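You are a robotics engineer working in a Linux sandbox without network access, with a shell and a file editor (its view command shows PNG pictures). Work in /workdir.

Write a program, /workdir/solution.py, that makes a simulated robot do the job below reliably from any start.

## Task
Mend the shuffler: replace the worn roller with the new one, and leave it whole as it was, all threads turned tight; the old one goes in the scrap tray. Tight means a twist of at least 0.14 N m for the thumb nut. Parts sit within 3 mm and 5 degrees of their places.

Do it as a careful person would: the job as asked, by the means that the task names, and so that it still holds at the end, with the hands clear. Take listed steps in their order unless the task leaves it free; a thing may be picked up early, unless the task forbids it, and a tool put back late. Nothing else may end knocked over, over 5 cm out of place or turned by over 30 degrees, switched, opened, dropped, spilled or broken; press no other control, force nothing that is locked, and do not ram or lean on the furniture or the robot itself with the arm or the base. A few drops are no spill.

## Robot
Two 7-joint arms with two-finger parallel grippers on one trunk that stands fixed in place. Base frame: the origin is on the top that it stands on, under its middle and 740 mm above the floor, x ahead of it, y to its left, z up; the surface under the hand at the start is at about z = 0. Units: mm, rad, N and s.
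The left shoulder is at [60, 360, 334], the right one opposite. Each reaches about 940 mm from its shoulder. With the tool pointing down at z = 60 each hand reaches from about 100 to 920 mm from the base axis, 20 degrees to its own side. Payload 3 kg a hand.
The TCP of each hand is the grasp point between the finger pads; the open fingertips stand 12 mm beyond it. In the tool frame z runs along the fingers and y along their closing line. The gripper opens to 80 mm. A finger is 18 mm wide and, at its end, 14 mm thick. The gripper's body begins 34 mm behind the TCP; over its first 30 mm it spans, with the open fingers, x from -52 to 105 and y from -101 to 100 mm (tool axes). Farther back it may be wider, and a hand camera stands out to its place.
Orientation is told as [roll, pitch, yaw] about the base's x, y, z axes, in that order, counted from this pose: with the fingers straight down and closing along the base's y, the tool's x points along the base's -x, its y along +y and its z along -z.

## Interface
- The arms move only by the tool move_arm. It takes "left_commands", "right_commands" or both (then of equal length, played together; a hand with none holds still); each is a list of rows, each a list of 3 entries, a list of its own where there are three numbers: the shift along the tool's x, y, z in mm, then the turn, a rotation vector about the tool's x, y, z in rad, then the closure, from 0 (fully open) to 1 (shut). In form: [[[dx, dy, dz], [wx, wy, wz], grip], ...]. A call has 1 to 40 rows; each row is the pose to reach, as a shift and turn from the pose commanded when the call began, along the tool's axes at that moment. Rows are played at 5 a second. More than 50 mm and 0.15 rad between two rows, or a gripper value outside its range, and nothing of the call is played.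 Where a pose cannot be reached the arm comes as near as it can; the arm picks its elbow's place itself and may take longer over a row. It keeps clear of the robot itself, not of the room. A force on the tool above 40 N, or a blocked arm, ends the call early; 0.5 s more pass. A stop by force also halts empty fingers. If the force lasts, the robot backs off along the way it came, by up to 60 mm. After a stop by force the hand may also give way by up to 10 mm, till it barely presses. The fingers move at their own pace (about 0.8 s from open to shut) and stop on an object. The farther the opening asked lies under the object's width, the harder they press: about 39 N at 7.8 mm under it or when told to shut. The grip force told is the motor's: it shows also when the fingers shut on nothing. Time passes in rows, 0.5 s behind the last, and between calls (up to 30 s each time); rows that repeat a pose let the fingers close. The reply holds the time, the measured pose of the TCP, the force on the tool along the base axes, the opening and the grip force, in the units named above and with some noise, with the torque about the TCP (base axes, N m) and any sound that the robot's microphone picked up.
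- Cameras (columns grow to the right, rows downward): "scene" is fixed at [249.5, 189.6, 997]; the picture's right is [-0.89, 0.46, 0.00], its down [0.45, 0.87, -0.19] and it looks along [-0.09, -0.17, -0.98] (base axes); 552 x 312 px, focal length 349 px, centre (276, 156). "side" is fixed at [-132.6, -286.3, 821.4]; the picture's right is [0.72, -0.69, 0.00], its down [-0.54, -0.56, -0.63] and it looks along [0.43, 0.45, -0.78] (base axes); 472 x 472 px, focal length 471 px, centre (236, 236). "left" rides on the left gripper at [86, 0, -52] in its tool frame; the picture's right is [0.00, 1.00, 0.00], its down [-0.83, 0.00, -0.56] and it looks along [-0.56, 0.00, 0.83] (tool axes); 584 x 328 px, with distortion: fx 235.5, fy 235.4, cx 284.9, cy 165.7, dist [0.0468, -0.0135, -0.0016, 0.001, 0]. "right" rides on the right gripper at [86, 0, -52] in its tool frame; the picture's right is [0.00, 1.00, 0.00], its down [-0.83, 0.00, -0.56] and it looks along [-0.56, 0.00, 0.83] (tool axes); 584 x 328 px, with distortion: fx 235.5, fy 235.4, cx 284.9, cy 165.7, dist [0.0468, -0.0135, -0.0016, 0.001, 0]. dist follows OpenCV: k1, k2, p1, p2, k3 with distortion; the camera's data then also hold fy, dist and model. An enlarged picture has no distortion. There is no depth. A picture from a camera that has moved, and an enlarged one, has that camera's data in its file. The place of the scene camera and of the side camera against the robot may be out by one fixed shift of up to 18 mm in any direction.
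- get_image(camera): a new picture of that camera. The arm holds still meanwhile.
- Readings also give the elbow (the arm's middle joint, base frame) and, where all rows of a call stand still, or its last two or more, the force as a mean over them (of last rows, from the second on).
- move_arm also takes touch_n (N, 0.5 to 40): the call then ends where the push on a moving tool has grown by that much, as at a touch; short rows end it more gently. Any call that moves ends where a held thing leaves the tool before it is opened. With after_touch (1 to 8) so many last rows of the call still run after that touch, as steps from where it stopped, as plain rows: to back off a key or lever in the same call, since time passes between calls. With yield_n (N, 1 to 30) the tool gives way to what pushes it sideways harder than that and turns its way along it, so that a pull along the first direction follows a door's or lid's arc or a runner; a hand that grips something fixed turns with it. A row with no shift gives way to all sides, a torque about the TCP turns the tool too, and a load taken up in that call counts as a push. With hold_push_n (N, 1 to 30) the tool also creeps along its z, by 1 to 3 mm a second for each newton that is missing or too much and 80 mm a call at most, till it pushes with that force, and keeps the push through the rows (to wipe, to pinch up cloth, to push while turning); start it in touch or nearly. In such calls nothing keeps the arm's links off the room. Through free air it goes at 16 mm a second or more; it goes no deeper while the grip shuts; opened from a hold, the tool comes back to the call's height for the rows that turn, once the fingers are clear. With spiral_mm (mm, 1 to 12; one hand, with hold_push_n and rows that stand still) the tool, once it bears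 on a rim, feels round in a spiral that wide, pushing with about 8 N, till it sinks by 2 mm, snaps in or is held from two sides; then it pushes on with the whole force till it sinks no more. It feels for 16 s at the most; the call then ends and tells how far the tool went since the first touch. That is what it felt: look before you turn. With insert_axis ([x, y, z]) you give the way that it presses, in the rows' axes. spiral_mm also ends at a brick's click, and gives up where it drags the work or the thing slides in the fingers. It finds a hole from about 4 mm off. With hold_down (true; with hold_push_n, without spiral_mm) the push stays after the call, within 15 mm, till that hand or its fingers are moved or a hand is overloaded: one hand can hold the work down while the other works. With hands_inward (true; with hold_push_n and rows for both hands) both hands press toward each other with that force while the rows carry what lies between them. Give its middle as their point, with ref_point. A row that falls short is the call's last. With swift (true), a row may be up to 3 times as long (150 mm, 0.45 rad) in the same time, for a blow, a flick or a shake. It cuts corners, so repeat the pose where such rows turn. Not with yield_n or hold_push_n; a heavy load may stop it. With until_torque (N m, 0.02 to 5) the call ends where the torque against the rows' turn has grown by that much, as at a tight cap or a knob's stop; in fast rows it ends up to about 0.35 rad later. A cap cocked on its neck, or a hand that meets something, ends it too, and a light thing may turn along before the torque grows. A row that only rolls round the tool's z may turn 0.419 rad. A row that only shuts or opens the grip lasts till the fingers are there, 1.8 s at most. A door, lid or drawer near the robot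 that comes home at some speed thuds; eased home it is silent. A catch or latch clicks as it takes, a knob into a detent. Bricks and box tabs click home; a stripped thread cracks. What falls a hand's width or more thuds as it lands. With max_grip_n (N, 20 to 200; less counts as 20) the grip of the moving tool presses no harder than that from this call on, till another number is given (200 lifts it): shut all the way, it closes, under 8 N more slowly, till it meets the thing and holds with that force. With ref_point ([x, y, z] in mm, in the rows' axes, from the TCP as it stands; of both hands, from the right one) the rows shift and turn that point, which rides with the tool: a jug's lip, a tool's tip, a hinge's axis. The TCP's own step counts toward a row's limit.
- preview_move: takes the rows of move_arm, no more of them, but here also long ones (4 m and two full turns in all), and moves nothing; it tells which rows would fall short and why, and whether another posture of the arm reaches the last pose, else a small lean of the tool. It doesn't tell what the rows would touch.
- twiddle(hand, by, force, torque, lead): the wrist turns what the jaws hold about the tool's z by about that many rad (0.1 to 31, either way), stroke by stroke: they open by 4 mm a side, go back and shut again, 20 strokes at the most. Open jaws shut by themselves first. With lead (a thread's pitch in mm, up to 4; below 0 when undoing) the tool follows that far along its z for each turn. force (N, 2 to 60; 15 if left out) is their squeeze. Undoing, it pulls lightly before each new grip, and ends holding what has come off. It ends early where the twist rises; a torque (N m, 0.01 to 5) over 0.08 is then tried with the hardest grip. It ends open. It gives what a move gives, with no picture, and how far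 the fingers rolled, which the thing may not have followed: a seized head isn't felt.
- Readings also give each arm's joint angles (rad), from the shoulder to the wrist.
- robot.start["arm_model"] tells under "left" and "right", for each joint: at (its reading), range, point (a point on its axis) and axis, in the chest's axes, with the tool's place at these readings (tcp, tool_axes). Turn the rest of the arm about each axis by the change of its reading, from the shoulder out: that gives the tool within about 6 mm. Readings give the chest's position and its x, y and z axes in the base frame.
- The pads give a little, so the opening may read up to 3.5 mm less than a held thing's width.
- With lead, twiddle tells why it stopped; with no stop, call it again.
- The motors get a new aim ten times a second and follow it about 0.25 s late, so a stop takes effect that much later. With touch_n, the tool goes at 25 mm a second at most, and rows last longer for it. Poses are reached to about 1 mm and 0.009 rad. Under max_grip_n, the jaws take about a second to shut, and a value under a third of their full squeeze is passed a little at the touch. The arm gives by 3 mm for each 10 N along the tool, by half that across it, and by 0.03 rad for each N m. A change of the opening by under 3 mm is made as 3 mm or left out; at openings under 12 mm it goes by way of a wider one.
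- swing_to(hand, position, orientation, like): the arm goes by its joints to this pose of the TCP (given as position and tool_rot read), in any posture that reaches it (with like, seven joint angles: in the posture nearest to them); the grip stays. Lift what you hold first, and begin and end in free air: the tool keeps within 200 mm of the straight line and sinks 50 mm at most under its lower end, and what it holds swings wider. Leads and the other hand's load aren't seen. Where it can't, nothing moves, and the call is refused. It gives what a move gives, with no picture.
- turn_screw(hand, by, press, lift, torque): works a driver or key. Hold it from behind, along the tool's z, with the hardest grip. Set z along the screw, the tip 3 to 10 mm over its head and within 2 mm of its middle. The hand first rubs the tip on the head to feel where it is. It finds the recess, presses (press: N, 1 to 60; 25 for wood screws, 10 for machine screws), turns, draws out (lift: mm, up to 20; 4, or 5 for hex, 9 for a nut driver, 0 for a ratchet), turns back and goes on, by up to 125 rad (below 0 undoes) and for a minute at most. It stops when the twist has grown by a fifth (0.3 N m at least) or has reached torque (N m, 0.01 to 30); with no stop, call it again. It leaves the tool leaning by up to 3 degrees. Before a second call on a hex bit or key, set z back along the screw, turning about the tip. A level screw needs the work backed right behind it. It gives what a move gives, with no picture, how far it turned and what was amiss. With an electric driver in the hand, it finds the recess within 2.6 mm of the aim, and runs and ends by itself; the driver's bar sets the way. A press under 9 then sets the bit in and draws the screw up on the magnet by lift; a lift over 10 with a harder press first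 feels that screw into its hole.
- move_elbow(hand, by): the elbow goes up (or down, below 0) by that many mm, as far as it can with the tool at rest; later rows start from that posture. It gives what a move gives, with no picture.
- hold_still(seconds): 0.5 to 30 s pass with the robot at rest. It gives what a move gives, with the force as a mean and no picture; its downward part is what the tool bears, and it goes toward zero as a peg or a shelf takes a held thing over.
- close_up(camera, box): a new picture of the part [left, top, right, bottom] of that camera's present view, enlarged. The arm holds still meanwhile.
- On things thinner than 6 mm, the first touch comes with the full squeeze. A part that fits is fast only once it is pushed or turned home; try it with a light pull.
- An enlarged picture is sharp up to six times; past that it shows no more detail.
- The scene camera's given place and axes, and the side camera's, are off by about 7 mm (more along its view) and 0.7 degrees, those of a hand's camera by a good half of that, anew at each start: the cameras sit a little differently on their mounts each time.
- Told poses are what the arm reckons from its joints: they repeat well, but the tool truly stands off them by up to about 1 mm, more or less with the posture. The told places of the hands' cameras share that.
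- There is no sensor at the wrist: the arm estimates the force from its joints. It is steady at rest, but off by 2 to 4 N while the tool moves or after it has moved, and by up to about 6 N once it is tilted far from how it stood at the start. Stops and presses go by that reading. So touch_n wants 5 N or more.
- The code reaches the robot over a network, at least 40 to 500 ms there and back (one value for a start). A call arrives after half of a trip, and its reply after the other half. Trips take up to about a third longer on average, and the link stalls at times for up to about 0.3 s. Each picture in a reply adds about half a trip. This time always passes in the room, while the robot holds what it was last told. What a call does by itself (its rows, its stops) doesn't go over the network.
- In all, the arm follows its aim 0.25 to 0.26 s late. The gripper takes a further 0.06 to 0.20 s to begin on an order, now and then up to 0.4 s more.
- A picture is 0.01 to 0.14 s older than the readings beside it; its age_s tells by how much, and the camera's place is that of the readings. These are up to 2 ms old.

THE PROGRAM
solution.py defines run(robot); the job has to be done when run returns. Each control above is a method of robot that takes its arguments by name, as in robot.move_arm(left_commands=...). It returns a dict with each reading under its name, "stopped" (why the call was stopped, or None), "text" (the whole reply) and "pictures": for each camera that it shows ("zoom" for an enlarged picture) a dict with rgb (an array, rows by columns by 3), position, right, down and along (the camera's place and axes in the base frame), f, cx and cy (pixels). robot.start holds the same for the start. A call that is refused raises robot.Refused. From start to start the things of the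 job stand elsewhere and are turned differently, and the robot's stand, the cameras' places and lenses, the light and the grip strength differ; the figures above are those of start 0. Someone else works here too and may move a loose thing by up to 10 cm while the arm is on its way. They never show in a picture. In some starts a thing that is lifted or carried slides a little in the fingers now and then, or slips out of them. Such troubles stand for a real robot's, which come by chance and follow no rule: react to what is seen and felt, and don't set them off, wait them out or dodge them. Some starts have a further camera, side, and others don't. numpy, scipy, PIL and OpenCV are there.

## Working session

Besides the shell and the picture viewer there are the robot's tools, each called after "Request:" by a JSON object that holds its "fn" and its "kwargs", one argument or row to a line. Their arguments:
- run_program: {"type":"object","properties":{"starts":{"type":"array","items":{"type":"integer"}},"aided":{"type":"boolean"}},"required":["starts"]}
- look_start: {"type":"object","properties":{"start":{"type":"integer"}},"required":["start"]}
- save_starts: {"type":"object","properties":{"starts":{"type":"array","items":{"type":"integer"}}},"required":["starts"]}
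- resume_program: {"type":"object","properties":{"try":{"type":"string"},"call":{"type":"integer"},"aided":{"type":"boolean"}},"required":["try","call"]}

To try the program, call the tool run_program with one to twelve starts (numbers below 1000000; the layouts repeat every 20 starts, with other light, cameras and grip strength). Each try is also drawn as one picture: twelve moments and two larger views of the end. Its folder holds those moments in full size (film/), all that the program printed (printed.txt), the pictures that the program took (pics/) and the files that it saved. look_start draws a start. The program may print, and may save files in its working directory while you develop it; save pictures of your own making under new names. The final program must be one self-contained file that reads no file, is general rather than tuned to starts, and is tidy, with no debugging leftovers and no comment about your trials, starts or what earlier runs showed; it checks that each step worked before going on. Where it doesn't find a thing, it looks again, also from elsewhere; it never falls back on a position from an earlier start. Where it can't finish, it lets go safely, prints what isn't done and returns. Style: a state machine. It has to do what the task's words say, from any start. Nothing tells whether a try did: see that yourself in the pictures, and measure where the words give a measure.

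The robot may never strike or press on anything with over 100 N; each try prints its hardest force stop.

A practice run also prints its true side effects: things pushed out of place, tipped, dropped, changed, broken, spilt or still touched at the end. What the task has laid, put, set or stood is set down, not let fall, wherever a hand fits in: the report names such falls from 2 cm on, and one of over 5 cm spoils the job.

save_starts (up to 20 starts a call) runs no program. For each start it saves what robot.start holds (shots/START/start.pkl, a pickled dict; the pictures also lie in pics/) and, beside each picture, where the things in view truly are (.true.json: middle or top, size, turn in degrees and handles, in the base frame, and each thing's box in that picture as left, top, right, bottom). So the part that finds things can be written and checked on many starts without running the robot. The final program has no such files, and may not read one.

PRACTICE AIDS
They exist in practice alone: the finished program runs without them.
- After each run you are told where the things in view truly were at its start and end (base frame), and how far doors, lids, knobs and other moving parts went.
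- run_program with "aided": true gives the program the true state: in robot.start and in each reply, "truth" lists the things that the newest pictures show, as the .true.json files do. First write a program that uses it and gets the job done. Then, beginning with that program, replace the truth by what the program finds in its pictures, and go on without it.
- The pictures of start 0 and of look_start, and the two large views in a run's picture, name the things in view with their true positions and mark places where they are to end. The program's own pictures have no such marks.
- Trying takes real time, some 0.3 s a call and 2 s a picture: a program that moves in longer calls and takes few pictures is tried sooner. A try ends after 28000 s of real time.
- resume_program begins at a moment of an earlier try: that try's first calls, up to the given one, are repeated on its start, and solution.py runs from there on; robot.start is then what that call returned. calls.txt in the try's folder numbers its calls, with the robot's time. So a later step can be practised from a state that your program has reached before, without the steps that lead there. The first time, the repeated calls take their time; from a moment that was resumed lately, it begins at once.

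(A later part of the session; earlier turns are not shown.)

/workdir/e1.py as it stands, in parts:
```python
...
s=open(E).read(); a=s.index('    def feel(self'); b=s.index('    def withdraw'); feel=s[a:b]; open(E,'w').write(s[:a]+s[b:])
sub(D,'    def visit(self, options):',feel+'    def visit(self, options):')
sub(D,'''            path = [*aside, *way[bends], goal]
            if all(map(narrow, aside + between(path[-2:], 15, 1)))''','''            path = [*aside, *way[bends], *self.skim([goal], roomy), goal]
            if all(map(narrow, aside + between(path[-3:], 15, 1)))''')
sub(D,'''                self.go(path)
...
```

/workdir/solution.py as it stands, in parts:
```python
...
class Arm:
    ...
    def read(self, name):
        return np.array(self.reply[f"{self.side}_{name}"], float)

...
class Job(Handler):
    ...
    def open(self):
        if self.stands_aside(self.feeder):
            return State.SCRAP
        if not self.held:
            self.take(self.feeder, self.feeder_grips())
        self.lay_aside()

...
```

```bash
cd /workdir; cmp solution.py runs/065_start1083/solution.py && cmp solution.py runs/064_start1064/solution.py && echo "solution.py is the tested file"; python3 - <<'E'
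import numpy as np
# start: shuffler(x,y,yaw) feeder worn nutA nutB | end: shuffler feeder(x,y,yaw) new(x,y,yaw) nutA nutB
D = """1064 296 141 -113 313 183 304 161 260 207 367 162 295 140 -112 313 182 -112 302 160 -112 258 205 366 162
1065 268 117 -116 288 159 278 137 237 185 341 134 266 116 -115 287 157 -116 276 136 -115 234 183 339 134
1066 236 104 -94 239 150 237 125 181 155 297 146 234 101 -93 238 147 -94 236 124 -93 179 152 295 145
1067 293 104 -68 275 147 285 124 221 126 329 169 291 101 -66 274 143 -66 282 121 113 219 121 326 167
1068 172 52 -80 164 97 169 73 107 88 221 108 172 50 -80 165 95 -80 168 72 -80 107 86 221 107
1069 388 4 -121 412 44 399 23 363 75 462 14 385 3 -120 407 43 -120 396 22 -120 358 73 459 15
1070 243 47 -72 228 91 236 68 173 74 283 110 246 45 -69 230 88 -69 239 66 -69 175 67 283 110
1071 277 42 -26 236 62 258 52 210 11 260 115 276 41 -26 235 61 -26 256 50 -25 209 9 259 114
1072 220 149 -18 176 163 199 156 157 108 193 219 220 144 -16 175 157 -16 198 150 -16 159 101 190 212
1073 322 86 -139 357 116 338 100 319 161 396 74 321 84 -139 356 114 -139 337 99 -139 318 159 394 72
1074 349 133 -109 365 176 356 153 310 196 420 158 346 129 -109 362 173 -110 354 150 -109 307 193 417 154
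1075 328 75 -73 314 119 321 96 259 103 370 137 325 72 -71 311 115 -71 317 93 -71 255 97 364 135
1076 402 170 -117 423 211 412 189 372 238 475 186 401 169 -117 422 210 -118 411 189 -117 371 237 474 185
1077 286 81 -82 279 127 283 103 222 120 337 136 283 78 -80 276 123 -80 280 100 -80 218 114 332 134
1078 308 166 -118 330 207 318 185 279 235 381 180 307 166 -118 329 207 -118 318 186 -118 278 234 381 180
1079 348 36 -118 370 76 358 55 319 104 421 50 345 34 -117 366 75 -117 355 54 -117 315 103 418 50
1080 313 132 -84 308 178 310 153 250 172 365 185 311 130 -83 306 176 -83 308 153 -83 248 170 363 184
1081 174 101 -91 175 147 174 122 117 149 233 147 173 98 -90 174 144 -90 173 120 -90 115 146 231 145
1082 389 54 -114 408 96 398 73 355 121 461 73 387 52 -114 407 94 -114 396 73 -114 353 119 459 71
1083 228 97 -141 264 126 244 111 228 172 301 82 226 93 -143 263 121 -143 244 106 -143 229 167 299 75"""
def local(s, p):
    a = np.radians(s[2]); d = np.array(p[:2]) - s[:2]
    return np.array([d @ [np.cos(a), np.sin(a)], d @ [-np.sin(a), np.cos(a)]])
off, ang, drift = [], [], []
for l in D.splitlines():
    v = np.array(l.split(), float); s0, s1 = v[1:4], v[12:15]
    off.append(max(np.linalg.norm(local(s0, a) - local(s1, b)) for a, b in zip((v[4:6], v[6:8], v[8:10], v[10:12]), (v[15:17], v[18:20], v[21:23], v[23:25]))))
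    ang.append(max(abs(v[17] - s1[2]), abs((v[20] - s1[2] + 90) % 180 - 90))); drift.append((np.linalg.norm(s1[:2] - s0[:2]), abs(s1[2] - s0[2])))
print("worst part offset %.1f mm, angle %.0f deg; shuffler drift %.1f mm, %.0f deg" % (max(off), max(ang), *np.max(drift, 0)))
E
```

```text
solution.py is the tested file
worst part offset 2.5 mm, angle 1 deg; shuffler drift 5.0 mm, 3 deg
```

View /workdir/runs/065_start1079/film.png

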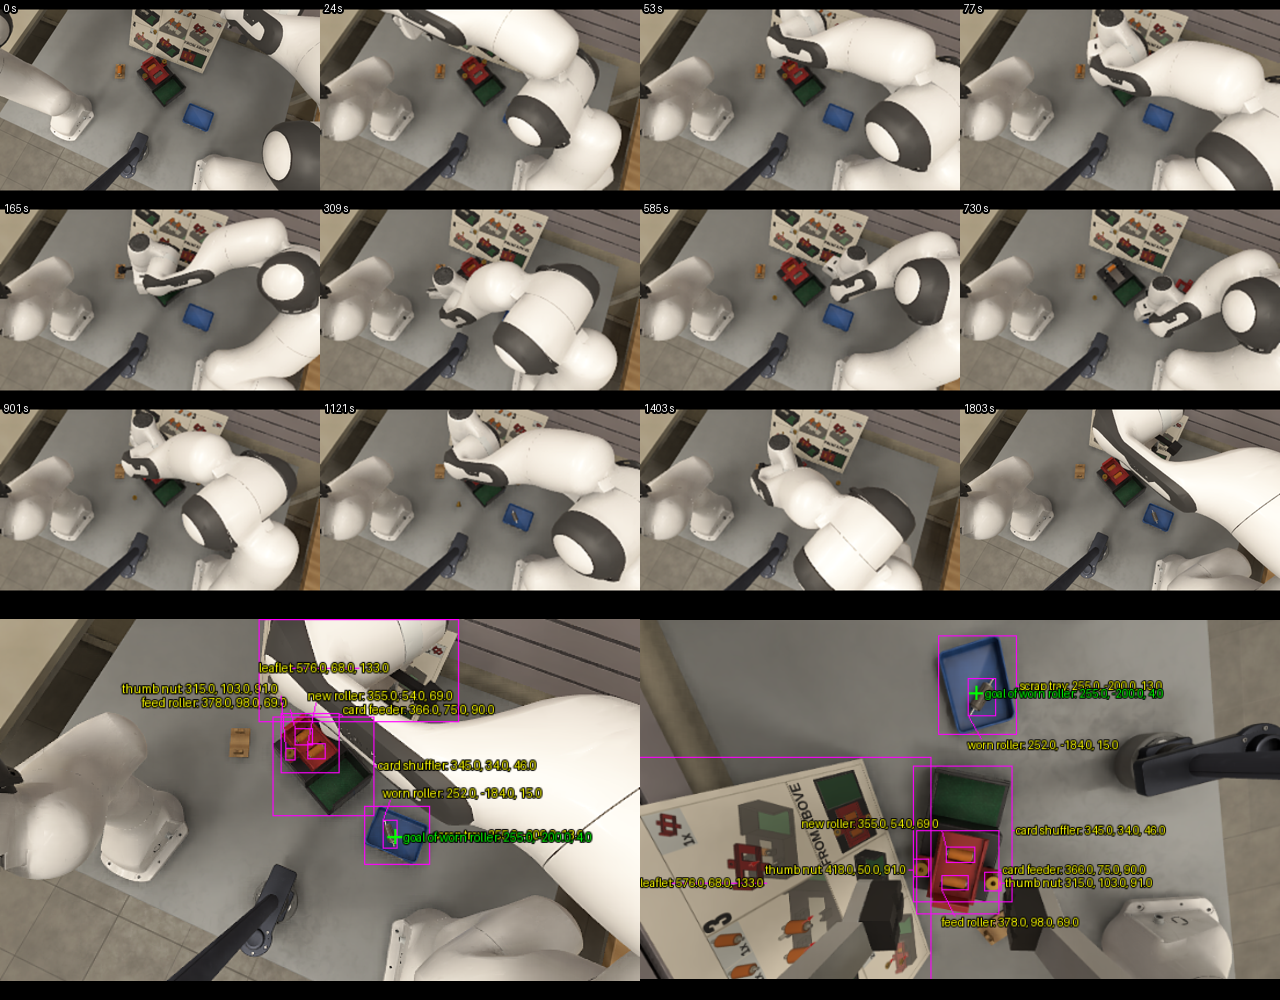

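```bash
cd /workdir && cmp solution.py final_064.py && echo identical; wc -l solution.py; python3 -c "import ast;ast.parse(open('solution.py').read());print('parses')"
```

```text
identical
1910 solution.py
parses
```

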